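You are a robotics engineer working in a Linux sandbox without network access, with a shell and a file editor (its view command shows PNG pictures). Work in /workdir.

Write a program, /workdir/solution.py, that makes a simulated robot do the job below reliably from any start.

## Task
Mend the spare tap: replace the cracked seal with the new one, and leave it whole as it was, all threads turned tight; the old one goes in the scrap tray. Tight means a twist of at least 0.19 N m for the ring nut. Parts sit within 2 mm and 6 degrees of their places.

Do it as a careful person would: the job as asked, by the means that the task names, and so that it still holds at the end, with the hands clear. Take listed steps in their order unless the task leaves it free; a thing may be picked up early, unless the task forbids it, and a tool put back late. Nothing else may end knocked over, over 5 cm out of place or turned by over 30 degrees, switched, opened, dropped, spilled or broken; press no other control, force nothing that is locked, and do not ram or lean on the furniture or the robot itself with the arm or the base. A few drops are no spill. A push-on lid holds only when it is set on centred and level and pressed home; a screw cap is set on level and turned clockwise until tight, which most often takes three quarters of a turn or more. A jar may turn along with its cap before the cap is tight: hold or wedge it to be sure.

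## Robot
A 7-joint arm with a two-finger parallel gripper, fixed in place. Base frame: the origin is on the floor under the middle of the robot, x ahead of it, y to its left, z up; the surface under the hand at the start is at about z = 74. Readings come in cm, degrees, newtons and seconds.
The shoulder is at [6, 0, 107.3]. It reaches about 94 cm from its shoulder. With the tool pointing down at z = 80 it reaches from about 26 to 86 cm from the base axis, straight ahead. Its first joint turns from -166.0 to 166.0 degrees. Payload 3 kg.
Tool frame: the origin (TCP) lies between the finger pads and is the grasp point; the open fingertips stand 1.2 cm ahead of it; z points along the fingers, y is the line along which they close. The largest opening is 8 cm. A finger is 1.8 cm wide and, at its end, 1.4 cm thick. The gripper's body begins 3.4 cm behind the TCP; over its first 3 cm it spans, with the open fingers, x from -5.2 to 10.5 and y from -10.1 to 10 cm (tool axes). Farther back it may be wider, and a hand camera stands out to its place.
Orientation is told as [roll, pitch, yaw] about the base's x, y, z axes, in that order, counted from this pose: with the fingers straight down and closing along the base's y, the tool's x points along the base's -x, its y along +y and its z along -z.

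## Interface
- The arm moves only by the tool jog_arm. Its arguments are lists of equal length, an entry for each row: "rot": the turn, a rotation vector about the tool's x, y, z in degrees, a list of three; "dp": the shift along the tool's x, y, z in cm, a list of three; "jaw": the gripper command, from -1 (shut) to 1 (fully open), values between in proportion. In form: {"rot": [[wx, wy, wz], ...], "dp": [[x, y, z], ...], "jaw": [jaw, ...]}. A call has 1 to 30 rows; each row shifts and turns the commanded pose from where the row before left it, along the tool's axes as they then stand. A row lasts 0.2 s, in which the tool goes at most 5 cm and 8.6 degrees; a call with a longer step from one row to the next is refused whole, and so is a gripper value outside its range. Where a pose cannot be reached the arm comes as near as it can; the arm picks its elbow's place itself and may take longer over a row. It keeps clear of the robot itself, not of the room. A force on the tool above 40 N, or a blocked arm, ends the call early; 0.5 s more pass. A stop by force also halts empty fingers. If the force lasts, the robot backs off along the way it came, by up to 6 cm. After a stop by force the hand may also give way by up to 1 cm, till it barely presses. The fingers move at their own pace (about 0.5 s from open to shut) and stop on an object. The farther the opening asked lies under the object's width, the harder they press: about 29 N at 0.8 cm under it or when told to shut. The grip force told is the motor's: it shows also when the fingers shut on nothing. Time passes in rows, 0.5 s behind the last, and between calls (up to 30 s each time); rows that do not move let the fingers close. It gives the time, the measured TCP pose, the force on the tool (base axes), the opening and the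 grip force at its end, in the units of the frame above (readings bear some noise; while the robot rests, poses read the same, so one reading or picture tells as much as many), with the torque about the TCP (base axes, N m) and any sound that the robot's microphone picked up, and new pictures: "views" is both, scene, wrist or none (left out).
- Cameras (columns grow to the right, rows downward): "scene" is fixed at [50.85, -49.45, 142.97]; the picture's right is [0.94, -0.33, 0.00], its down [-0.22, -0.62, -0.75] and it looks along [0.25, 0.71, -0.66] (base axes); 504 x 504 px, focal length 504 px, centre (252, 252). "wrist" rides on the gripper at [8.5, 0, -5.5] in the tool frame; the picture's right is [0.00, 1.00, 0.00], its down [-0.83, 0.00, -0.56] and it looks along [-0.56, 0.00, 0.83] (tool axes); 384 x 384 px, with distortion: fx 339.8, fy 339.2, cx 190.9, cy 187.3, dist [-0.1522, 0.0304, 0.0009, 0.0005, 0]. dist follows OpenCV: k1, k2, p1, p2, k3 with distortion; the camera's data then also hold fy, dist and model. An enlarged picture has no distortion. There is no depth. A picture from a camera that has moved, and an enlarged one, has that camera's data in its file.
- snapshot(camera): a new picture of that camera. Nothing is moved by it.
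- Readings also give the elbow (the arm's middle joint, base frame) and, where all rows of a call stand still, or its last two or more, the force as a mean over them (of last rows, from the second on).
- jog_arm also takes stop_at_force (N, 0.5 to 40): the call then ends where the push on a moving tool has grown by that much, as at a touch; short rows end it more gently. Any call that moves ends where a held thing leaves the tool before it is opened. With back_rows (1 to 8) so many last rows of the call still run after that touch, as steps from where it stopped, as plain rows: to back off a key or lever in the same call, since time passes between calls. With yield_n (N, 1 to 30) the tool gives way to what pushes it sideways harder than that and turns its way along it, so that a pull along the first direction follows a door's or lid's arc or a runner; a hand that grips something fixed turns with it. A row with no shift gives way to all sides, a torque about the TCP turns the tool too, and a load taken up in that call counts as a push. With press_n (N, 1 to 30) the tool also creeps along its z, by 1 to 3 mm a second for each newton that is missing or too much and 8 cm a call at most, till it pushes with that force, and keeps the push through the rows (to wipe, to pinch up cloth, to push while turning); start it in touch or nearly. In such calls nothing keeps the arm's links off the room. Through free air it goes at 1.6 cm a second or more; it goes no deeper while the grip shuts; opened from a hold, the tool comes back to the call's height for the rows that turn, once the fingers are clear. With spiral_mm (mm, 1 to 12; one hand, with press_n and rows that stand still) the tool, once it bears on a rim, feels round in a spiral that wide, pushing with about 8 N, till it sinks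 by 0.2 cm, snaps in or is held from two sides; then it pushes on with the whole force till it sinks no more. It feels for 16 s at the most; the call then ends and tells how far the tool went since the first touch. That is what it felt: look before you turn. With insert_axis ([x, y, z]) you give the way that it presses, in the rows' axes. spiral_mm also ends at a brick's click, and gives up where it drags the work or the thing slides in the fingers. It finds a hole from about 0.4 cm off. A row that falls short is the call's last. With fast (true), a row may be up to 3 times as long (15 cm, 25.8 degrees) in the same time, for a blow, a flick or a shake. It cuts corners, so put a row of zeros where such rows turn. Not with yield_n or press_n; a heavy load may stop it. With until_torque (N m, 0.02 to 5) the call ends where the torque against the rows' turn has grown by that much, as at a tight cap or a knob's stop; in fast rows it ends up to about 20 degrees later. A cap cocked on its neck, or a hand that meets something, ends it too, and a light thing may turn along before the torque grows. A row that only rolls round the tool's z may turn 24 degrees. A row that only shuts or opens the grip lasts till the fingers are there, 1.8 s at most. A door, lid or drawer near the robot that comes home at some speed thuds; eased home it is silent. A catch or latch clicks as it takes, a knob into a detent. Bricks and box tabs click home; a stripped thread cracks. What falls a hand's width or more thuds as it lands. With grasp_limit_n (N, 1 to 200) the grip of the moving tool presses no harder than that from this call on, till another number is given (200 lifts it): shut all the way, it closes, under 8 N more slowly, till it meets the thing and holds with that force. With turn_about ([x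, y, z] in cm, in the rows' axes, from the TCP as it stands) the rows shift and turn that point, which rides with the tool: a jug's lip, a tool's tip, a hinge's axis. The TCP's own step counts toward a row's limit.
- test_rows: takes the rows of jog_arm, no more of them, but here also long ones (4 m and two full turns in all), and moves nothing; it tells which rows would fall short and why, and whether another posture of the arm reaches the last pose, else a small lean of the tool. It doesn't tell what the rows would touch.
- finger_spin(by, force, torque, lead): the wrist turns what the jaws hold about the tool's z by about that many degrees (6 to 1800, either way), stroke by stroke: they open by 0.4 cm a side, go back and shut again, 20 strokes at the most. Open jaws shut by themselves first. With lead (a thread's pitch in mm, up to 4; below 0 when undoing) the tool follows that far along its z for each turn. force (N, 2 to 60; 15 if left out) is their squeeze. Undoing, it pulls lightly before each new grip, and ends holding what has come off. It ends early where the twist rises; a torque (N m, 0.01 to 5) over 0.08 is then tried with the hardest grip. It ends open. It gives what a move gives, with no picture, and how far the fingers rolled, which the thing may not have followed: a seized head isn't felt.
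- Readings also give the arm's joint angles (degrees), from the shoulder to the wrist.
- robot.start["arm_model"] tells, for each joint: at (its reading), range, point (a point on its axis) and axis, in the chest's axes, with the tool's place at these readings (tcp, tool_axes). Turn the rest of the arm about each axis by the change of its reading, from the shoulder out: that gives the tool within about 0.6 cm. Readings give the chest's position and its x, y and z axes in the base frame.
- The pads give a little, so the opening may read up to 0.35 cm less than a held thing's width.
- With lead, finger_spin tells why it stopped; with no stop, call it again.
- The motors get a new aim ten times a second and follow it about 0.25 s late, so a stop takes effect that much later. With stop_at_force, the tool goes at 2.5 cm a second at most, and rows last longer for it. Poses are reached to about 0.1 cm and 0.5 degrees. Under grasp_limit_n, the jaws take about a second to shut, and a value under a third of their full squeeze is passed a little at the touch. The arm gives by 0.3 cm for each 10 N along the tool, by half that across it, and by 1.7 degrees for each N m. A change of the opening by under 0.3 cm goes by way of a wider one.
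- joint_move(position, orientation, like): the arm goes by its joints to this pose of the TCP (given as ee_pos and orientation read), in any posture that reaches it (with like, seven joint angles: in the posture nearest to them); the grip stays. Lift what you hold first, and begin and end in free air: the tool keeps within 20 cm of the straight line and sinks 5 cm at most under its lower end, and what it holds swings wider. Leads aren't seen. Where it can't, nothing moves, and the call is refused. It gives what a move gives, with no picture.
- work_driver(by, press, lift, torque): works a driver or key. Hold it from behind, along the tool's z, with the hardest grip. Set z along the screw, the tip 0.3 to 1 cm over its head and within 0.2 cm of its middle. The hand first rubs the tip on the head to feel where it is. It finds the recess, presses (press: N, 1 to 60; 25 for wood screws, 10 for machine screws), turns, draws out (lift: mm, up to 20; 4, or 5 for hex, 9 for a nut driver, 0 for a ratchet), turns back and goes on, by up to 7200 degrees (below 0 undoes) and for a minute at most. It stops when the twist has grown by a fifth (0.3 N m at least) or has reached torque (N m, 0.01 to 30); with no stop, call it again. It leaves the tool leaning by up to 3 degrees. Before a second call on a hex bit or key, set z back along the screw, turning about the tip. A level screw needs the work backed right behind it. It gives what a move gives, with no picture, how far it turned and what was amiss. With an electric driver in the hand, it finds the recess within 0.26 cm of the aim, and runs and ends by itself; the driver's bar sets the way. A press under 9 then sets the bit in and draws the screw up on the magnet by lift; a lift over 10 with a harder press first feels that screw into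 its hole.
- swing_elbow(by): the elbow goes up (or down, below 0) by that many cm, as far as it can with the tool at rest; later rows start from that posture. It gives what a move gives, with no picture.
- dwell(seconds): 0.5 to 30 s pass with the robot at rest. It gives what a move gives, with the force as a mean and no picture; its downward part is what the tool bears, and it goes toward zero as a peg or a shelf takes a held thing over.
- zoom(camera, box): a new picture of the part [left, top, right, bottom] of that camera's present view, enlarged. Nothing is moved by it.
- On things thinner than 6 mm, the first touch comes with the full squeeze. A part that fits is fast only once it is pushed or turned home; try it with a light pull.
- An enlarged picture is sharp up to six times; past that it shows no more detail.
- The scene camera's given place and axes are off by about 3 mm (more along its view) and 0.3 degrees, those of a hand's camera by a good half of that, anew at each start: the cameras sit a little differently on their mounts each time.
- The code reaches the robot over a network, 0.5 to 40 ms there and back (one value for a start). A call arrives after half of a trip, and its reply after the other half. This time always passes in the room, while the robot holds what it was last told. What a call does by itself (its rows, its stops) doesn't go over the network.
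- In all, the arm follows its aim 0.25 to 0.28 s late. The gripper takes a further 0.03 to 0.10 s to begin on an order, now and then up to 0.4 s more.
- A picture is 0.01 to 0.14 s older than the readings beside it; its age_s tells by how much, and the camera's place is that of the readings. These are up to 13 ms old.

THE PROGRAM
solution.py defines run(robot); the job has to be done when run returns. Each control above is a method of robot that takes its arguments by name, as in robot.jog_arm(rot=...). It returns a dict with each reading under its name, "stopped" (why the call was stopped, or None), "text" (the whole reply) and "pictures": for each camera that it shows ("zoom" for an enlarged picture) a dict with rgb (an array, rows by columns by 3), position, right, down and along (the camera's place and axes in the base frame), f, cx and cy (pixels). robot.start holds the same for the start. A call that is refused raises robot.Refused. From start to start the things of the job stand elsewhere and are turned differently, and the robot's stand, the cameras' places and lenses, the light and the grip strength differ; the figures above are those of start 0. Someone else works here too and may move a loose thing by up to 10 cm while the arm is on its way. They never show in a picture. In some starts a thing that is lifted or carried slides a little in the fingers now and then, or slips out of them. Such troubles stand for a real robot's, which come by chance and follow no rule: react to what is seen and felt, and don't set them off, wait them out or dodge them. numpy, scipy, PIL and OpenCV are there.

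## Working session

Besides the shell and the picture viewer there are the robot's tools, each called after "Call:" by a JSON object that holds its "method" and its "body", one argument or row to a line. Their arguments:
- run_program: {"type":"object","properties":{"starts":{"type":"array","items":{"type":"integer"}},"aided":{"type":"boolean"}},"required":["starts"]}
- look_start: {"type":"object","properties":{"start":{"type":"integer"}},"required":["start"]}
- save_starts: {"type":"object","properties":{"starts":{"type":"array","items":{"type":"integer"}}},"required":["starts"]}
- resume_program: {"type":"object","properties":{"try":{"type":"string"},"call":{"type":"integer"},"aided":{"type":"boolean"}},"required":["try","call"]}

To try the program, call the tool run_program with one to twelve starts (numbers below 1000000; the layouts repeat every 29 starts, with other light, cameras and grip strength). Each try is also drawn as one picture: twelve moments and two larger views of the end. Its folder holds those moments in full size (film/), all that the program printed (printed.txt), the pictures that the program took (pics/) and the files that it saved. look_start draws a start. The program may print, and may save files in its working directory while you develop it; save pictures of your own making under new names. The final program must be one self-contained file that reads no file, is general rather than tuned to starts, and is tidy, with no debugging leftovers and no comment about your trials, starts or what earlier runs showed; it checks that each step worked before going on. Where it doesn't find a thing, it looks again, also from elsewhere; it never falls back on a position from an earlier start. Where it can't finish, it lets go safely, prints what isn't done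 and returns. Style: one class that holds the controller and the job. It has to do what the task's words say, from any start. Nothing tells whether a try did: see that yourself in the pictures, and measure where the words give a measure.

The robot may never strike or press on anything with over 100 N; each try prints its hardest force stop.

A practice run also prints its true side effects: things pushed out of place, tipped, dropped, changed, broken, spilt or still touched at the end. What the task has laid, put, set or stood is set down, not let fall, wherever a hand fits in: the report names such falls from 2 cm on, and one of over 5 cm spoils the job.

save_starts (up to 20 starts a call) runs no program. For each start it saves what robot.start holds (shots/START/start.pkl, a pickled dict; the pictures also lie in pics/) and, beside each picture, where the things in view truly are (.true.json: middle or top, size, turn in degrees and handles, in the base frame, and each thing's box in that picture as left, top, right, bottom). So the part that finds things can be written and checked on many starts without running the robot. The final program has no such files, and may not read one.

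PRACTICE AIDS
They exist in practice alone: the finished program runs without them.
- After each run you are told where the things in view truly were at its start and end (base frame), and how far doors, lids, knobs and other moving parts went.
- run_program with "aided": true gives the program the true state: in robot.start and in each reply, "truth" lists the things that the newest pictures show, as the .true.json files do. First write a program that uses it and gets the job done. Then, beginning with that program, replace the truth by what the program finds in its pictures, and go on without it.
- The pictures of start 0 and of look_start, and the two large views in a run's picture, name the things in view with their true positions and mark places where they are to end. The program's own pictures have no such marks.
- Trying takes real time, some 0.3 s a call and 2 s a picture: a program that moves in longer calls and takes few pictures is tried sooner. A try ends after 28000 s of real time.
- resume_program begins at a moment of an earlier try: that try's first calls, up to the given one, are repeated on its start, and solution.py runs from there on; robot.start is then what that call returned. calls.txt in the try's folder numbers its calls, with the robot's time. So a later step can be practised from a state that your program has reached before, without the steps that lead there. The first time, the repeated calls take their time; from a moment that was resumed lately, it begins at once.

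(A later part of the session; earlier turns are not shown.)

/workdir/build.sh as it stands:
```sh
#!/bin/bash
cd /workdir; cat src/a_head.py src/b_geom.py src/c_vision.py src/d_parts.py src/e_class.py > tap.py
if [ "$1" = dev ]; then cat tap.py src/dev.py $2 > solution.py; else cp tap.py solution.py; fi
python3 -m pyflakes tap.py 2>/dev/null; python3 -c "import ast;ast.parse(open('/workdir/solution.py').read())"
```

View /workdir/runs/062_start3000/film.png

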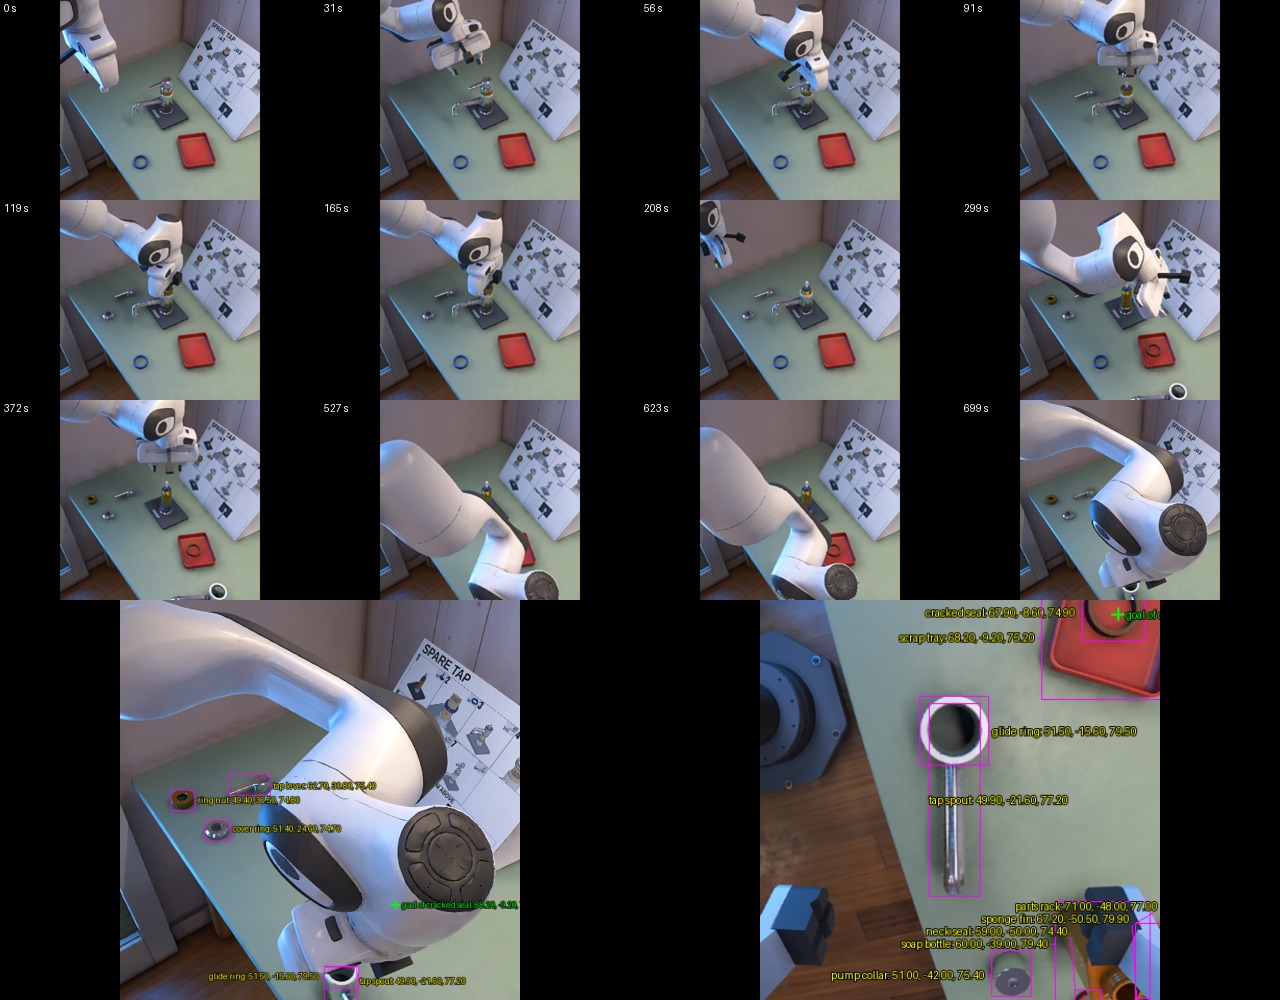

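```bash
cd /workdir; sed -n 1,425p src/e_class.py
```

```text
# ---------------------------------------------------------------- the robot at work

class TapMender:
    """Drives the arm and does the job. A step that goes wrong raises RuntimeError; the hand is
    then emptied safely and the step begins again by looking where things are."""

    def __init__(self, robot):
        self.robot = robot
        model, chest = robot.start['arm_model'], np.array(robot.start['chest position'])
        self.home = np.radians(model['at'])
        self.limits = np.radians(model['range'])
        self.joint_points = np.array(model['point']) + chest
        self.joint_axes = np.array(model['axis']) / np.linalg.norm(model['axis'], axis=1, keepdims=True)
        self.home_tool = np.array(model['tcp']) + chest, Rotation.from_matrix(np.transpose(model['tool_axes'])).as_matrix()
        self.shoulder = self.joint_points[0]

        self.table = TABLE_GUESS
        self.mount = np.zeros(6)        # the hand camera's shift and turn from its given place
        self.offsets = []               # the TCP as the camera's place gives it, less the TCP as read
        self.offset = np.zeros(3)
        self.jaw = 1.0
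        self.poses = {}                 # where the things were last seen or put
        self.lost = set()               # the parts that are not where they were
        self.dressed = True             # whether the glide ring is known to lie squarely on the spout
        self.swivelled = False          # whether the spout has been swung aside on the tap
        self.held = None                # the name of the thing in the hand
        self.grip = None                # the opening that it is held at
        self.in_hand = None             # its pose in the tool frame
        self.bare = None                # map cells seen as bare table
        self.kept_free = []             # tool poses that nothing may be parked in the way of
        self.balks = []                 # tool poses that the hand could not come down to
        self.strange = None             # heights of the things that are not of this job
        self.litter = []                # places where a hunt saw something lying
        self.side = 0                   # the hand's turn for a hunt's close views; changed after a vain hunt
        self.read(robot.start)

    # ---- arm model

    def forward(self, joints):
        """The tool's pose, and a point on each joint's axis and its direction."""
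        spin, shift, points, axes = LEVEL, np.zeros(3), [], []
        turns = Rotation.from_rotvec(self.joint_axes * (joints - self.home)[:, None]).as_matrix()
        for point, axis, step in zip(self.joint_points, self.joint_axes, turns):
            points.append(spin @ point + shift)
            axes.append(spin @ axis)
            shift, spin = shift + spin @ (point - step @ point), spin @ step
        return spin @ self.home_tool[0] + shift, spin @ self.home_tool[1], np.array(points), np.array(axes)

    def solve(self, p, R, seed):
        """(strain, joints) for a tool pose, starting from the seed posture; strain is infinite if there is none."""
        joints, middle, half = np.array(seed), self.limits.mean(axis=1), np.ptp(self.limits, axis=1) / 2
        for count in range(60):
            tcp, axes, points, directions = self.forward(joints)
            error = np.r_[(p - tcp) / 30, Rotation.from_matrix(R @ axes.T).as_rotvec()]
            if count >= 25 and abs(error).max() < 1e-3:
                low_wrist = max(0, self.table + 11 - points[5, 2])
                return np.sum(((joints - middle) / half) ** 8) + 0.2 * joints[2] ** 2 + 0.2 * low_wrist, joints
            jacobian = np.r_[np.cross(directions, tcp - points).T / 30, directions.T]
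            inverse = jacobian.T @ np.linalg.inv(jacobian @ jacobian.T + 1e-3 * np.eye(6))
            ease = -0.4 * ((joints - middle) / half) ** 7
            ease[2] -= 0.15 * joints[2]
            step = inverse @ error + (count < 25) * (ease - inverse @ jacobian @ ease)
            joints = np.clip(joints + step * 0.4 / max(0.4, abs(step).max()), *self.limits.T)
        return np.inf, joints

    def posture(self, p, R):
        """The least strained posture for a tool pose."""
        wrists = ((0, -150), (0, -45), (0, 60), (-100, -40), (100, 30))
        seeds = [np.radians([self.bearing(p), 25, 0, 105, roll, 55, twist]) for roll, twist in wrists]
        return min((self.solve(p, R, seed) for seed in seeds), key=lambda found: found[0])

    def strain_along(self, path):
        """The mean strain on a path of tool poses followed without a change of posture; 10 where it cannot be."""
        strain, joints = self.posture(*path[0])
        strains = [strain]
        for p, R in path[1:]:
            if strain < np.inf:
                strain, joints = self.solve(p, R, joints)
            strains.append(strain)
        return np.mean(np.minimum(strains, 10))

    def strain_at(self, p, R):
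        """The strain of coming down to a tool pose from over the top of everything."""
        return max(self.posture(place, R)[0] for place in (p, at_height(p, self.table + 20)))

    def bearing(self, point):
        return azimuth_of(point - self.shoulder)

    # ---- motion

    def read(self, reply):
        self.reply = reply
        self.p = np.array(reply['ee_pos']) + self.offset
        self.R = turn('xyz', reply['orientation']) @ TOOL_DOWN
        self.joints = np.radians(reply['joint angles'])
        self.width = reply['width']

    def jog(self, spins, shifts, **options):
        """Runs rows, in as many calls as they need. Returns whether they all ran."""
        for first in range(0, len(spins), 30):
            rot, dp = (np.array(rows[first:first + 30], float).tolist() for rows in (spins, shifts))
            self.read(self.robot.jog_arm(rot=rot, dp=dp, jaw=[self.jaw] * len(rot), **options))
            self.check_grip()
            if self.reply['stopped']:
                return False
        return True

    def check_grip(self):
        if self.held and self.width < self.grip - 0.7:
            name, (origin, axes) = self.held, self.held_pose()
            self.held, self.poses[name] = None, (at_height(origin, self.table), turn('z', azimuth_of(axes[:, 0])))
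            self.lose(name)
            raise RuntimeError(f'the {name} left the fingers')

    def lose(self, name):
        self.lost.add(name)
        self.dressed &= name != 'spout'

    def rest(self, rows=3):
        self.jog(np.zeros((rows, 3)), np.zeros((rows, 3)))

    def line(self, p, R, step, spin=8.0, eased=True, rest=0, **options):
        """A straight move, at most step cm a row. Returns whether it ran to its end."""
        shift, rotvec = p - self.p, Rotation.from_matrix(self.R.T @ R).as_rotvec(degrees=True)
        count = max(1, int(np.ceil(max(np.linalg.norm(shift) / step, np.linalg.norm(rotvec) / spin) * (1.5 if eased else 1))))
        done = np.linspace(0, 1, count + 1)
        if eased:
            done = done * done * (3 - 2 * done)
        axes = self.R @ Rotation.from_rotvec(np.outer(done, rotvec), degrees=True).as_matrix()
        parts = np.r_[np.diff(done), np.zeros(rest)][:, None]
        shifts = np.r_[shift @ axes[:-1], np.zeros((rest, 3))]
        return self.jog(rotvec * parts, shifts * parts, **options)

    def move(self, p, R, step=4.5, **options):
        if not self.line(p, R, step, **options):
            raise RuntimeError(f"the arm was stopped on its way ({self.reply['stopped']})")

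    def settle(self, p, R, within=0.05):
        """Takes up what is left of the way to a pose; the last bit by halves, as the joints stick."""
        for _ in range(5):
            off = p - self.p
            if abs(off).max() < within and angle_between(self.R, R) < 10 * within:
                return
            self.move(p - np.clip(0.4 * off, -0.06, 0.06), R, 2.0)
        if np.linalg.norm(self.p - p) > 0.4 or angle_between(self.R, R) > 2.5:
            raise RuntimeError('the arm cannot reach its place')

    def feel(self, p, R, force, step=0.5):
        """Moves slowly and stops at a touch. Returns whether there was one."""
        return not self.line(p, R, step, eased=False, stop_at_force=force)

    def give_way(self):
        """Shifts the tool away from whatever pushes it sideways. Returns whether something did."""
        self.rest()
        for count in range(4):
            push = at_height(self.reply['mean force'], 0)
            size = np.linalg.norm(push)
            if size < 1.5:
                return count > 0
            self.move(self.p + push * (1 / STIFFNESS + 0.015 / size), self.R, rest=3)
        return True

    def rise(self, z):
        """Lifts the tool straight up. With a joint at its end a call gains only a little, so it is repeated."""
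        before = -np.inf
        while before + 0.2 < self.p[2] < z - 0.5:
            before = self.p[2]
            self.move(at_height(self.p, z), self.R, 3.0 if self.held else 4.5)
        if self.p[2] < min(z - 1, self.table + 20):
            raise RuntimeError('the arm cannot rise')

    def travel(self, p, R):
        """Takes the tool over the top of everything and straight down to a pose."""
        if np.linalg.norm((p - self.p)[:2]) > 1.5 or angle_between(self.R, R) > 10:
            top = at_height(p, max(p[2], self.table + (22.5 if self.held == 'spout' else 21.5)))
            if not (self.needs_swing(top, R) and self.swing_over(p, R)):
                self.rise(min(top[2], self.table + 22.5))
                self.move(top, R, 3.5 if self.held else 4.5)
                if not self.arrived(top, R) and not (self.held != 'spout' and self.swing_over(p, R)):
                    raise RuntimeError('the arm cannot reach its place')
        self.move(p, R, rest=2)

    def arrived(self, p, R):
        return np.linalg.norm(self.p - p) < 1.2 and angle_between(self.R, R) < 5

    def needs_swing(self, p, R):
        """Whether to go by the joints. The spout never does: its glide ring lies loose on it."""
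        if self.held in (None, 'spout'):
            return self.held is None
        return angle_between(self.R, R) > 70 or abs(self.posture(p, R)[1] - self.joints)[4] > np.radians(100)

    def swing_over(self, p, R):
        """Goes by the joints to a good posture high over p. Returns whether it could."""
        self.rise(self.table + 25)
        for height in self.table + np.array([25, 29, 33]):
            top = at_height(p, max(p[2], height))
            strain, joints = self.posture(top, R)
            if strain == np.inf:
                return False
            path = [self.forward(q)[:2] for q in np.linspace(self.joints, joints, 15)]
            if min((hand_points(8) @ axes.T + tcp)[:, 2].min() for tcp, axes in path) > self.table + DOTS_TOP + 2.5:
                bow = np.linalg.norm([tcp for tcp, _ in path] - np.linspace(self.p, top, len(path)), axis=1).max()
                return self.swing(top, R, joints) or (bow < 20 and self.swing_in_legs(joints))
            self.rise(height + 4)
        return self.swing(top, R, joints)

    def swing_in_legs(self, goal):
        """Goes to a posture in three legs, leaving out those that are refused. Returns whether it arrived."""
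        done = [self.swing(*self.forward(joints)[:2], joints) for joints in np.linspace(self.joints, goal, 4)[1:]]
        return done[-1]

    def swing(self, p, R, joints):
        orientation = Rotation.from_matrix(R @ TOOL_DOWN).as_euler('xyz', degrees=True)
        try:
            self.read(self.robot.joint_move(position=(p - self.offset).tolist(), orientation=orientation.tolist(),
                                            like=np.degrees(joints).tolist()))
        except self.robot.Refused:
            return False
        self.check_grip()
        if self.reply['stopped']:
            raise RuntimeError(f"the arm was stopped on its way ({self.reply['stopped']})")
        return True

    def clear_mast(self):
        """Brings the arm to the front of the robot. If the forearm is behind the robot's own mast, it is
        stood upright to get past."""
        front = np.radians([min(self.bearing(self.p), 60), -25, 0, 120, 0, 80, 0])
        if self.bearing(self.p) < LEFTMOST or self.swing(*self.forward(front)[:2], front):
            return
        raised = self.joints.copy()
        raised[[3, 5]] = np.radians([50, 150])
        for goal in (raised, np.radians([30, -20, 0, 30, 0, 150, 0]), front):
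            self.swing_in_legs(goal)

    def open(self, opening=8.0):
        self.held, self.jaw = None, min(1.0, opening / 4 - 1)
        if abs(self.width - opening) > 0.15:
            self.rest(1)

    def squeeze(self, force):
        self.jaw = -1.0
        self.jog([(0, 0, 0)], [(0, 0, 0)], grasp_limit_n=force)

    # ---- looking

    def view(self, picture, on_hand=True):
        """A picture with its camera, the hand camera's mount being allowed for."""
        origin = np.array(picture['position'], float)
        axes = Rotation.from_matrix(np.transpose([picture['right'], picture['down'], picture['along']])).as_matrix()
        view = dict(rgb=picture['rgb'], origin=origin, axes=axes, dist=picture.get('dist', np.zeros(5)),
                    focal=np.array([picture['f'], picture.get('fy', picture['f'])]),
                    centre=np.array([picture['cx'], picture['cy']]))
        return self.remounted(view, self.mount) if on_hand else view

    @staticmethod
    def remounted(view, mount):
        return dict(view, origin=view['origin'] + view['axes'] @ mount[:3],
                    axes=view['axes'] @ Rotation.from_rotvec(mount[3:], degrees=True).as_matrix())

    def hand_view(self, reply, kind):
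        picture = reply['pictures'][kind]
        self.offsets.append(picture['position'] - self.R @ CAMERA - self.reply['ee_pos'])
        self.offset = np.median(self.offsets, axis=0)
        self.read(self.reply)
        return self.view(picture)

    def photo(self):
        return self.hand_view(self.robot.snapshot(camera='wrist'), 'wrist')

    def close_up(self, point, radius):
        """An enlarged picture of the hand camera round a point."""
        axes = self.R @ np.transpose([(0, 1, 0), np.cross(SIGHT, (0, 1, 0)), SIGHT])
        camera = dict(self.view(self.robot.start['pictures']['wrist']), origin=self.p + self.R @ CAMERA, axes=axes)
        size = len(camera['rgb'])
        half = int(np.clip(radius * camera['focal'][0] / np.linalg.norm(point - camera['origin']), size / 12, size / 2))
        x, y = np.clip(project(camera, point), half, size - half).astype(int).tolist()
        return self.hand_view(self.robot.zoom(camera='wrist', box=[x - half, y - half, x + half, y + half]), 'zoom')

    def look_from(self, point, distance, swing=0.0):
        """Points the hand camera steeply at a point, from that far. Whatever is not known may be a
        wall, so the hand keeps from over it if it can."""
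        walls, choices = distance_from(self.strange > 0), []
        for tilt, aside in product((-15, 0, 15, 30), (swing, -swing, swing / 2, -swing / 2)):
            R = hand(self.bearing(point) + aside, tilt)
            p = point - R @ (CAMERA + distance * SIGHT)
            p[2] = max(p[2], self.table + 25)
            gap = walls[cells(placed(hand_points(8), (p, R)))].min()
            choices.append((min(gap, 6) - tilt / 15 - (aside != swing) - 2 * (abs(aside) < abs(swing)), p, R))
        choices.sort(key=lambda choice: -choice[0])
        self.travel(*next(((p, R) for _, p, R in choices if self.posture(p, R)[0] < 1), choices[0][1:]))

    # ---- the room

    def heights(self, without=()):
        """The room map: how high things stand over the table, cell by cell."""
        heights = self.strange
        for name, pose in self.poses.items():
            if name != self.held and name not in {*without, *self.lost} and not ('body' in without and self.on_tap(name)):
                heights = self.with_thing(heights, name, pose)
        return heights

    def with_thing(self, heights, name, pose):
        for corners in corners_of(name, pose):
            heights = fill_hull(heights, corners, corners[:, 2].max() - self.table)
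        return heights

    def overhung(self, name):
        """Whether something is in the way of lifting a part."""
        return self.heights((name,))[cells(placed(footprint(name), self.poses[name]))].max() > 5

    def clearance(self, p, R, opening=8.0, without=()):
        return self.gap_on(self.heights(without), p, R, opening)

    def gap_on(self, heights, places, R, opening=8.0):
        """The sideways gap between the hand and what stands on a map, for one TCP place or for many."""
        skin = hand_points(opening) @ R.T
        levels = np.floor(2 * (skin[:, 2] + places[..., 2].min() - self.table - 0.3)) / 2
        levels = np.clip(np.where(levels > 4, levels // 2 * 2, levels), 0, 40)
        gaps = [distance_from(heights > level)[cells(places[..., None, :] + skin[levels == level])].min(axis=-1)
                for level in np.unique(levels)]
        return np.min(gaps, axis=0)

    def map_room(self, views):
        """Marks all that was never seen as bare table, and is no thing of the job, as tall."""
        bare = np.max([to_map(view, table_mask(view), self.table) for view in views], axis=0) > 0.5
        self.strange = 0 * self.strange
        known = distance_from(self.heights() > 0) < 2.0
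        labels = cv2.connectedComponents((bare | known).astype(np.uint8), connectivity=4)[1]
        top = labels == labels[cells(self.poses['body'][0])]
        places = np.stack(np.meshgrid(GRID, GRID, indexing='ij'), axis=-1)
        stand = circle(30, 0)[:, 0]
        air = (fill_hull(self.strange, np.r_[places[top], stand[:, :2]], 1) > 0) \
            & (distance_from(fill_hull(self.strange, places[top], 1) > 0) > -1.5)
        unknown = cv2.morphologyEx((~top & ~air).astype(np.uint8), cv2.MORPH_OPEN, np.ones((5, 5))) > 0
        self.bare = (top | ~air) & ~unknown
        self.strange = unknown * (11 - 1.2 * distance_from(unknown))

    def balks_at(self, p, R):
        """How often the hand has met something on its way down to much the same pose."""
        return sum(np.linalg.norm(p - place) < 2 and angle_between(R, axes) < 12 for place, axes in self.balks)

    def roomiest(self, choices, opening, without):
        """Of some (cost, TCP, axes), the tool pose with the most room for the hand; a reachable one if there is any."""
        merits = [min(self.clearance(p, R, opening, without), 4) - cost - 1.5 * self.balks_at(p, R) for cost, p, R in choices]
        best, most = choices[np.argmax(merits)][1:], -np.inf
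        for index in np.argsort(merits)[::-1]:
            if merits[index] <= most:
                break
            _, p, R = choices[index]
            merit = merits[index] - 2 * self.strain_at(p, R)
            if merit > most:
                best, most = (p, R), merit
        return best

    def slanted_grips(self, centre, tilt, reach, swings=range(-165, 181, 15)):
        """Choices of a slanted hand with its TCP at reach (along the fingers' bearing, up) from centre."""
        bearing = self.bearing(centre)
        return [(abs(wrap(swing + 50)) / 100, centre + reach[0] * heading(bearing + swing) + reach[1] * UP,
                 side_hand(bearing + swing, tilt)) for swing in swings]

    def shaft_grip(self):
        """The nearly level hand that holds a seal in its seat."""
        choices = self.slanted_grips(self.seat('old seal')[0], 70, (-0.47, 0.87), range(-90, 91, 15))
        return self.roomiest(choices, 8, ('body',))

    def tray_grip(self):
        """The hand that lowers a seal, taken from its seat, into the tray."""
        return self.roomiest(self.slanted_grips(self.poses['tray'][0], 35, (-0.3, 2.9)), 6.3, ('tray',))

    def table_grip(self, name):
        """The tool pose that takes a part where it lies."""
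        origin, axes = self.poses[name]
        grasp = np.array(PARTS[name]['grasp'], float)
        if name in ('lever', 'spout'):
            return origin + axes @ grasp, axes @ (hand(180) if name == 'lever' else hand(0, -16))
        if 'seal' in name:
            choices = self.slanted_grips(origin, 45, grasp[::2])
        else:
            choices = [(abs(swing - 45) / 150, origin + grasp, hand(self.bearing(origin) + swing))
                       for swing in range(-45, 136, 15)]
        return self.roomiest(choices, self.opening(name), (name,))

    @staticmethod
    def opening(name):
        return PARTS[name]['width'] + (3.5 if name == 'spout' else 1.9)

    def roomy_place(self, options, all_round=False):
        """Of some (cost, ground plan, tool poses) for the held part, all told from a spot on the table, the
        index of the best and a bare spot for it, clear of the spout's own place and of the hand's work on
        the seals. With all_round, the hand should be able to come to the spot turned any way."""
        heights = self.heights() if self.held == 'spout' else self.with_thing(self.heights(), 'spout', self.seat('spout'))
        taken, openness = heights, all_round * np.minimum(distance_from(heights > 5), 14)
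        for spot in self.litter:
            taken = fill_hull(taken, spot + circle(4, 0)[:, 0], 1)
        for p, R in self.kept_free:
            skin = hand_points(8) @ R.T + p
            taken = fill_hull(taken, skin[skin[:, 2] < self.table + BOXES[self.held][-1][3] + 2], 1)
        free = distance_from((taken > 0) | ~self.bare)
        offsets = np.array([(x, y, 0) for x in range(-44, 45, 2) for y in range(-44, 45, 2)])
        spots, choices = self.poses['body'][0] + offsets, []
        reach = np.linalg.norm((spots - self.shoulder)[:, :2], axis=1)
        remote = np.linalg.norm(offsets, axis=1) / 15 + np.maximum(abs(reach - 57) - 11, 0) / 4
        for option, (cost, plan, tools) in enumerate(options):
            room = free[cells(spots[:, None] + plan)].min(axis=1)
            gap = np.min([self.gap_on(heights, spots + p, R) for p, R in tools], axis=0)
            merit = np.minimum(room, 4) + np.minimum(gap, 4) + 3 * np.minimum(gap, 0) + openness[cells(spots)] - remote - cost
            for index in sorted(np.flatnonzero(room > 1), key=lambda index: -merit[index])[:4]:
                strain = max(self.solve(spots[index] + p, R, self.joints)[0] for p, R in tools)
                if strain < np.inf:
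                    choices.append((merit[index] - 2 * strain, option, spots[index]))
        if not choices:
            raise RuntimeError(f'there is no room to lay the {self.held} down')
        return max(choices, key=lambda choice: choice[0])[1:]

    def parking_place(self):
        """A pose on the table for the held part. A seal in a nearly level hand is set on its edge."""
        slant = 180 - lean_of(self.in_hand[1])
        attitude, swings = turn('y', 45 - slant) if slant > 50 else LEVEL, range(-60, 61, 20)
        azimuth = azimuth_of(self.held_pose()[1][:, 0])
        poses = [(depth_of(self.held, attitude) * UP, turn('z', azimuth + swing) @ attitude) for swing in swings]
        option, spot = self.roomy_place([(abs(swing) / 80, placed(footprint(self.held), pose), [self.tool_for(pose)])
                                         for swing, pose in zip(swings, poses)], self.held == 'spout' and not self.dressed)
        return spot + poses[option][0], poses[option][1]

    # ---- finding things
```

```bash
cd /workdir && cat src/a_head.py; sed -n 70,140p src/dev.py; ./build.sh dev
```

```text
"""Mends the spare tap: strips it down to the cracked seal, swaps the seal and builds it up again.

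Lengths are in cm, angles in degrees. A pose is a pair (origin, axes) in the base frame; a part's
origin is the middle of its underside and its x runs along its handle or pipe.
"""
from contextlib import suppress
from functools import partial
from itertools import product

import cv2
import numpy as np
from scipy.optimize import least_squares
from scipy.spatial.transform import Rotation

UP = np.array([0.0, 0.0, 1.0])
LEVEL = np.eye(3)
TOOL_DOWN = np.diag([-1.0, 1.0, -1.0])
CAMERA = np.array([8.5, 0.0, -5.5])             # the hand camera's place in the tool frame
SIGHT = np.array([-0.5627, 0.0, 0.8266])        # and the way it looks
TABLE_GUESS = 74.0
LEFTMOST = 85                                   # the bearing past which a raised hand nears the robot's mast
CELL = 0.5                                      # of the room map
MAP_MARGIN = 2.0                                # how much larger than life things may be on it
GRID = np.arange(-100, 110, CELL)
ATTEMPTS = 5                                    # at each step of the job


        t = reply.get('truth')
        if t is not None:
            for x in (t.get('things', t) if isinstance(t, dict) else t): s.truth[x['name']] = x
        if new and reply.get('stopped'): L('STOP', s.p, reply['contact_force'], reply['torque'], s.width, reply['stopped'][:70])
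        if new and reply.get('sound'): L('SOUND', reply['sound'])
    def work(s):
        try: super().work()
        finally: s.save(_S['i'] + 1)
    def hand_view(s, reply, kind):
        t = reply.get('truth')
        if t is not None:
            for x in (t.get('things', t) if isinstance(t, dict) else t): s.truth[x['name']] = x
        v = super().hand_view(reply, kind); _S['n'] += 1; v['id'] = _S['n']
        _pk.dump(dict(v, tcp=s.p, R=s.R, poses=dict(s.poses), held=s.held, in_hand=s.in_hand, table=s.table, truth=dict(s.truth), mount=s.mount), open('v%03d.pkl' % _S['n'], 'wb'))
        return v
    def settle(s, p, R, within=0.05):
        n = s.robot.n; e = []
        mv = s.move
        def m2(*a, **k):
            mv(*a, **k); e.append((s.p - p).round(2).tolist())
        s.move = m2; e0 = (s.p - p).round(2).tolist()
        try: super().settle(p, R, within)
        finally: del s.move
        if e and VERBOSE: L('settle', e0, e)
    def tr(s, name):
        x = s.truth.get(NAMES[name])
        return '' if not x else 'TRUE %s yaw %s tilt %s %s' % (x.get('centre', x.get('top')), x['yaw'], x.get('tilt'), x.get('foot_top_z', ''))
def _wrap(name, after):
    f = getattr(TapMender, name)
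    def g(s, *a, **k):
        t0 = _tm.process_time(); _S['depth'] += 1
        try: r = f(s, *a, **k)
        except Exception as e:
            L('!!', name, repr(e)[:120]); raise
        finally: _S['depth'] -= 1
        m = after(s, r, *a, **k)
        if m is not None: L(name, m, '[%.1fs]' % (_tm.process_time() - t0) if _tm.process_time() - t0 > 1.5 and name not in ('take_off', 'put_on') else '')
        return r
    setattr(Dev, name, g)
_P = lambda p: '%s az %.1f' % (p[0], azimuth_of(p[1][:, 0]))
_H = lambda s: '%s pitch %.1f w %.2f' % (s.in_hand[0], np.degrees(np.arctan2(s.in_hand[1][0, 2], -s.in_hand[1][2, 2])), s.width)
_Q = lambda s: np.degrees(s.joints).round().astype(int).tolist()
def _map(s, r):
    h = s.heights(); im = np.stack([np.clip(h * 12, 0, 255), s.bare * 90, (h > 0) * 120], -1).astype(np.uint8)
    for p, R in s.kept_free: im[cells(hand_points(8) @ R.T + p)] = 255
    _Im.fromarray(im[::-1, ::-1]).save('map%03d.png' % _S['n'])
    return [(p.round(1).tolist(), round(wrap(azimuth_of(R[:, 2]) - s.bearing(p)))) for p, R in s.kept_free]
for _n, _a in dict(
    calibrate=lambda s, r: 'mount %s table %.2f offset %s body %s %s' % (s.mount, s.table, s.offset, _P(s.poses['body']), s.tr('body')),
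    plan_room=_map, parking_place=lambda s, r: (_map(s, r) and None, _P(r), 'clear %.1f' % s.clearance(*s.tool_for(r)))[1:],
    inspect_tap=lambda s, r, *a: _P(s.poses['body']) + ' ' + s.tr('body'),
    confirm=lambda s, r, n: '%s %s %s %s' % (n, r, _P(s.poses[n]), s.tr(n)),
    hunt=lambda s, r, n: '%s %s %s' % (n, _P(s.poses[n]), s.tr(n)),
    seen_on_tap=lambda s, r, n: '%s %s %s dz %.2f %s' % (n, r, _P(s.poses[n]), s.poses[n][0][2] - s.seat(n)[0][2], s.tr(n)),
    grasp=lambda s, r, n, p, R, w: '%s err %s F %s %s q %s clear %.1f' % (n, s.p - p, s.reply['contact_force'], _H(s), _Q(s), s.clearance(p, R, s.opening(n), w)),
    measure_hold=lambda s, r, **k: '%s %s %s -> %s %s' % (s.held, k, _H(s), s.held_pose()[0], s.tr(s.held)),
    lower_onto_tap=lambda s, r, *a: '%s F %s q %s' % (s.held_pose()[0], s.reply['contact_force'], _Q(s)),
    press_home=lambda s, r, *a: '%s F %s' % (s.held_pose()[0], s.reply['contact_force']),
    give_way=lambda s, r: '%s %s F %s' % (r, s.p, s.reply.get('mean force')),
    turn_nut=lambda s, r, a, f, **k: '%.0f z %.2f tcp %s F %s T %s q3 %d' % (a, s.poses['nut'][0][2], s.p, s.reply['contact_force'], s.reply['torque'][2], _Q(s)[2]),
    nut_is_free=lambda s, r: r, follow_tray=lambda s, r: '%.1f %s %s' % (r, _P(s.poses['tray']), s.tr('tray')),
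    swing_over=lambda s, r, *a: None if r else 'FAILED', swing=lambda s, r, p, R, q: None if r else 'REFUSED %s' % np.degrees(q).round(), clear_mast=lambda s, r: '%s %s' % (s.p, _Q(s)), release=lambda s, r, *a: '%s %s' % (r, s.poses[r][0]),
    new_things=lambda s, r, v: 'v%d %s' % (v['id'], [x.round(1).tolist() for x in r]),
    examine=lambda s, r, n, sp, *a: '%s %s %s %s lean %.0f %s' % (n, sp, r, _P(s.poses[n]), lean_of(s.poses[n][1]), s.tr(n)),
    caught_on_tap=lambda s, r, n, v: '%s %s %s lean %.0f %s' % (n, r, _P(s.poses[n]), lean_of(s.poses[n][1]), s.tr(n)),
    seize=lambda s, r, n, p, R: '%s w %.2f tcp %s F %s q %s' % (n, s.width, s.p, s.reply['contact_force'], _Q(s)),
    swivel=lambda s, r, g: '%.0f now %.1f %s q %s' % (g, s.angle_on_tap(s.poses['spout'][1][:, 0]), s.tr('spout'), _Q(s)), swivel_from=lambda s, r, n: r,
    rise=lambda s, r, z: 'SHORT %.1f of %.1f q %s' % (s.p[2], z, _Q(s)) if s.p[2] < z - 0.5 else None,
    turn_over=lambda s, r, n: n, topple=lambda s, r, n: n, move_aside=lambda s, r, n: n, lay_out=lambda s, r, *a: '%s' % s.p, fetch_glide_ring=lambda s, r: '',
    dress_spout=lambda s, r: '%s %s' % (s.dressed, s.tr('glide ring')), squeeze=lambda s, r, f: '%s w %.2f' % (f, s.width) if VERBOSE else None,
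    take_off=lambda s, r, n: n + ' =====', put_on=lambda s, r, n: n + ' =====', scrap_old_seal=lambda s, r: '=====', fit_new_seal=lambda s, r: '=====', clear_hand=lambda s, r: s.save(_S['i']) or '',
```

Call:
{"method": "run_program", "body": {
  "starts": [3000,3002,3004],
  "aided": true
}}

```text
start 3000: the program ran to its end; ended at 688 s after 454 calls; force stops 1, the hardest at 40 N; side effects: none; picture: runs/063_start3000/film.png
truly, at the start (base frame, cm): tap body middle [71.4, 12.5, 82.2], turned -97.0 degrees; new seal middle [50.0, -1.1, 74.5], turned -116.0 degrees; tap spout middle [65.3, 13.3, 82.7], turned -97.0 degrees; glide ring middle [71.4, 12.5, 85.0], turned -97.0 degrees; cover ring middle [71.4, 12.5, 87.9], turned -97.0 degrees; tap lever middle [68.7, 12.8, 90.0], turned -97.0 degrees; ring nut middle [71.4, 12.5, 86.4], turned -97.0 degrees; cracked seal middle [71.4, 12.5, 79.0], turned -97.0 degrees; scrap top [68.2, -9.1, 74.4], turned -118.0 degrees
truly, at the end (base frame, cm): tap body middle [71.2, 12.6, 82.2], turned -50.0 degrees; new seal middle [71.3, 12.6, 79.0], turned -106.0 degrees; tap spout middle [66.5, 8.7, 82.7], turned -51.0 degrees; glide ring middle [71.3, 12.6, 85.0], turned -51.0 degrees; cover ring middle [71.3, 12.5, 87.9], turned -49.0 degrees; tap lever middle [69.1, 10.8, 90.0], turned -50.0 degrees; ring nut middle [71.2, 12.6, 86.4], turned 99.0 degrees; cracked seal middle [67.7, -8.5, 74.9], turned -56.0 degrees; scrap top [68.2, -9.2, 74.4], turned -118.0 degrees; scrap tray middle [68.2, -9.2, 75.2], turned -118.0 degrees; leaflet middle [95.8, 4.7, 87.3], turned -100.0 degrees
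Trying to take off the nut: the nut left the fingers
Trying to take off the nut: the hand was stopped while undoing the nut (stopped in row 11: the force on the tool passed its limit at 40 N (the readings are from after the stop); the commanded pose is now the measured one)
The tap is whole again with its new seal, and the old seal lies in the tray.

start 3002: the program ran to its end; ended at 813 s after 536 calls; force stops 0; side effects: none; picture: runs/063_start3002/film.png
truly, at the start (base frame, cm): tap body middle [56.5, 54.7, 82.2], turned -56.0 degrees; new seal middle [52.5, 30.8, 74.5], turned 140.0 degrees; tap spout middle [51.4, 51.2, 82.7], turned -56.0 degrees; glide ring middle [56.4, 54.6, 85.0], turned -56.0 degrees; cover ring middle [56.5, 54.7, 87.9], turned -56.0 degrees; tap lever middle [54.2, 53.1, 90.0], turned -56.0 degrees; ring nut middle [56.5, 54.7, 86.4], turned -56.0 degrees; cracked seal middle [56.5, 54.7, 79.0], turned -56.0 degrees; scrap top [64.7, 36.2, 74.4], turned -89.0 degrees; soap bottle middle [50.0, 11.0, 79.4], turned -90.0 degrees; pump collar middle [41.0, 8.0, 75.4], turned -90.0 degrees; pump head middle [41.1, -1.5, 75.1], turned -90.0 degrees; sponge fin middle [57.2, -0.5, 79.9], turned -90.0 degrees; pump barrel middle [64.0, -0.5, 81.4], turned -90.0 degrees; neck seal middle [49.0, 0.0, 74.4], turned -90.0 degrees; pump spring middle [58.0, 4.7, 76.7], turned -90.0 degrees
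truly, at the end (base frame, cm): tap body middle [56.5, 54.7, 82.2], turned -56.0 degrees; new seal middle [56.6, 54.6, 79.0], turned 170.0 degrees; tap spout middle [51.4, 51.3, 82.7], turned -57.0 degrees; glide ring middle [56.6, 54.7, 85.0], turned -57.0 degrees; cover ring middle [56.4, 54.6, 87.9], turned -61.0 degrees; tap lever middle [54.2, 53.1, 90.0], turned -56.0 degrees; ring nut middle [56.5, 54.7, 86.4], turned -126.0 degrees; cracked seal middle [64.0, 36.4, 74.9], turned -75.0 degrees; scrap top [64.8, 36.2, 74.4], turned -89.0 degrees; scrap tray middle [64.8, 36.2, 75.2], turned -89.0 degrees; soap bottle middle [50.0, 11.0, 79.4], turned -90.0 degrees
Trying to put back the nut: the nut left the fingers
Trying to put back the lever: the lever left the fingers
The tap is whole again with its new seal, and the old seal lies in the tray.

start 3004: the program ran to its end; ended at 600 s after 392 calls; force stops 0; side effects: none; picture: runs/063_start3004/film.png
truly, at the start (base frame, cm): tap body middle [76.2, 13.5, 82.2], turned -75.0 degrees; new seal middle [54.6, 12.1, 74.5], turned 113.0 degrees; tap spout middle [70.1, 12.0, 82.7], turned -75.0 degrees; glide ring middle [76.1, 13.5, 85.0], turned -75.0 degrees; cover ring middle [76.2, 13.5, 87.9], turned -75.0 degrees; tap lever middle [73.5, 12.8, 90.0], turned -75.0 degrees; ring nut middle [76.2, 13.5, 86.4], turned -75.0 degrees; cracked seal middle [76.2, 13.5, 79.0], turned -75.0 degrees; scrap top [70.8, -8.0, 74.4], turned -74.0 degrees; scrap tray middle [70.8, -8.0, 75.2], turned -74.0 degrees; soap bottle middle [65.0, -29.0, 79.4], turned -90.0 degrees
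truly, at the end (base frame, cm): tap body middle [76.1, 13.5, 82.2], turned -76.0 degrees; new seal middle [76.1, 13.5, 79.0], turned 127.0 degrees; tap spout middle [70.2, 12.0, 82.7], turned -76.0 degrees; glide ring middle [76.2, 13.5, 85.0], turned -76.0 degrees; cover ring middle [76.1, 13.5, 87.9], turned -72.0 degrees; tap lever middle [73.5, 12.8, 90.0], turned -76.0 degrees; ring nut middle [76.1, 13.5, 86.4], turned -138.0 degrees; cracked seal middle [70.1, -7.3, 74.9], turned -86.0 degrees; scrap top [70.8, -8.0, 74.4], turned -74.0 degrees; scrap tray middle [70.8, -8.0, 75.2], turned -74.0 degrees; leaflet middle [100.0, 14.6, 87.3], turned -94.0 degrees
The tap is whole again with its new seal, and the old seal lies in the tray.
```

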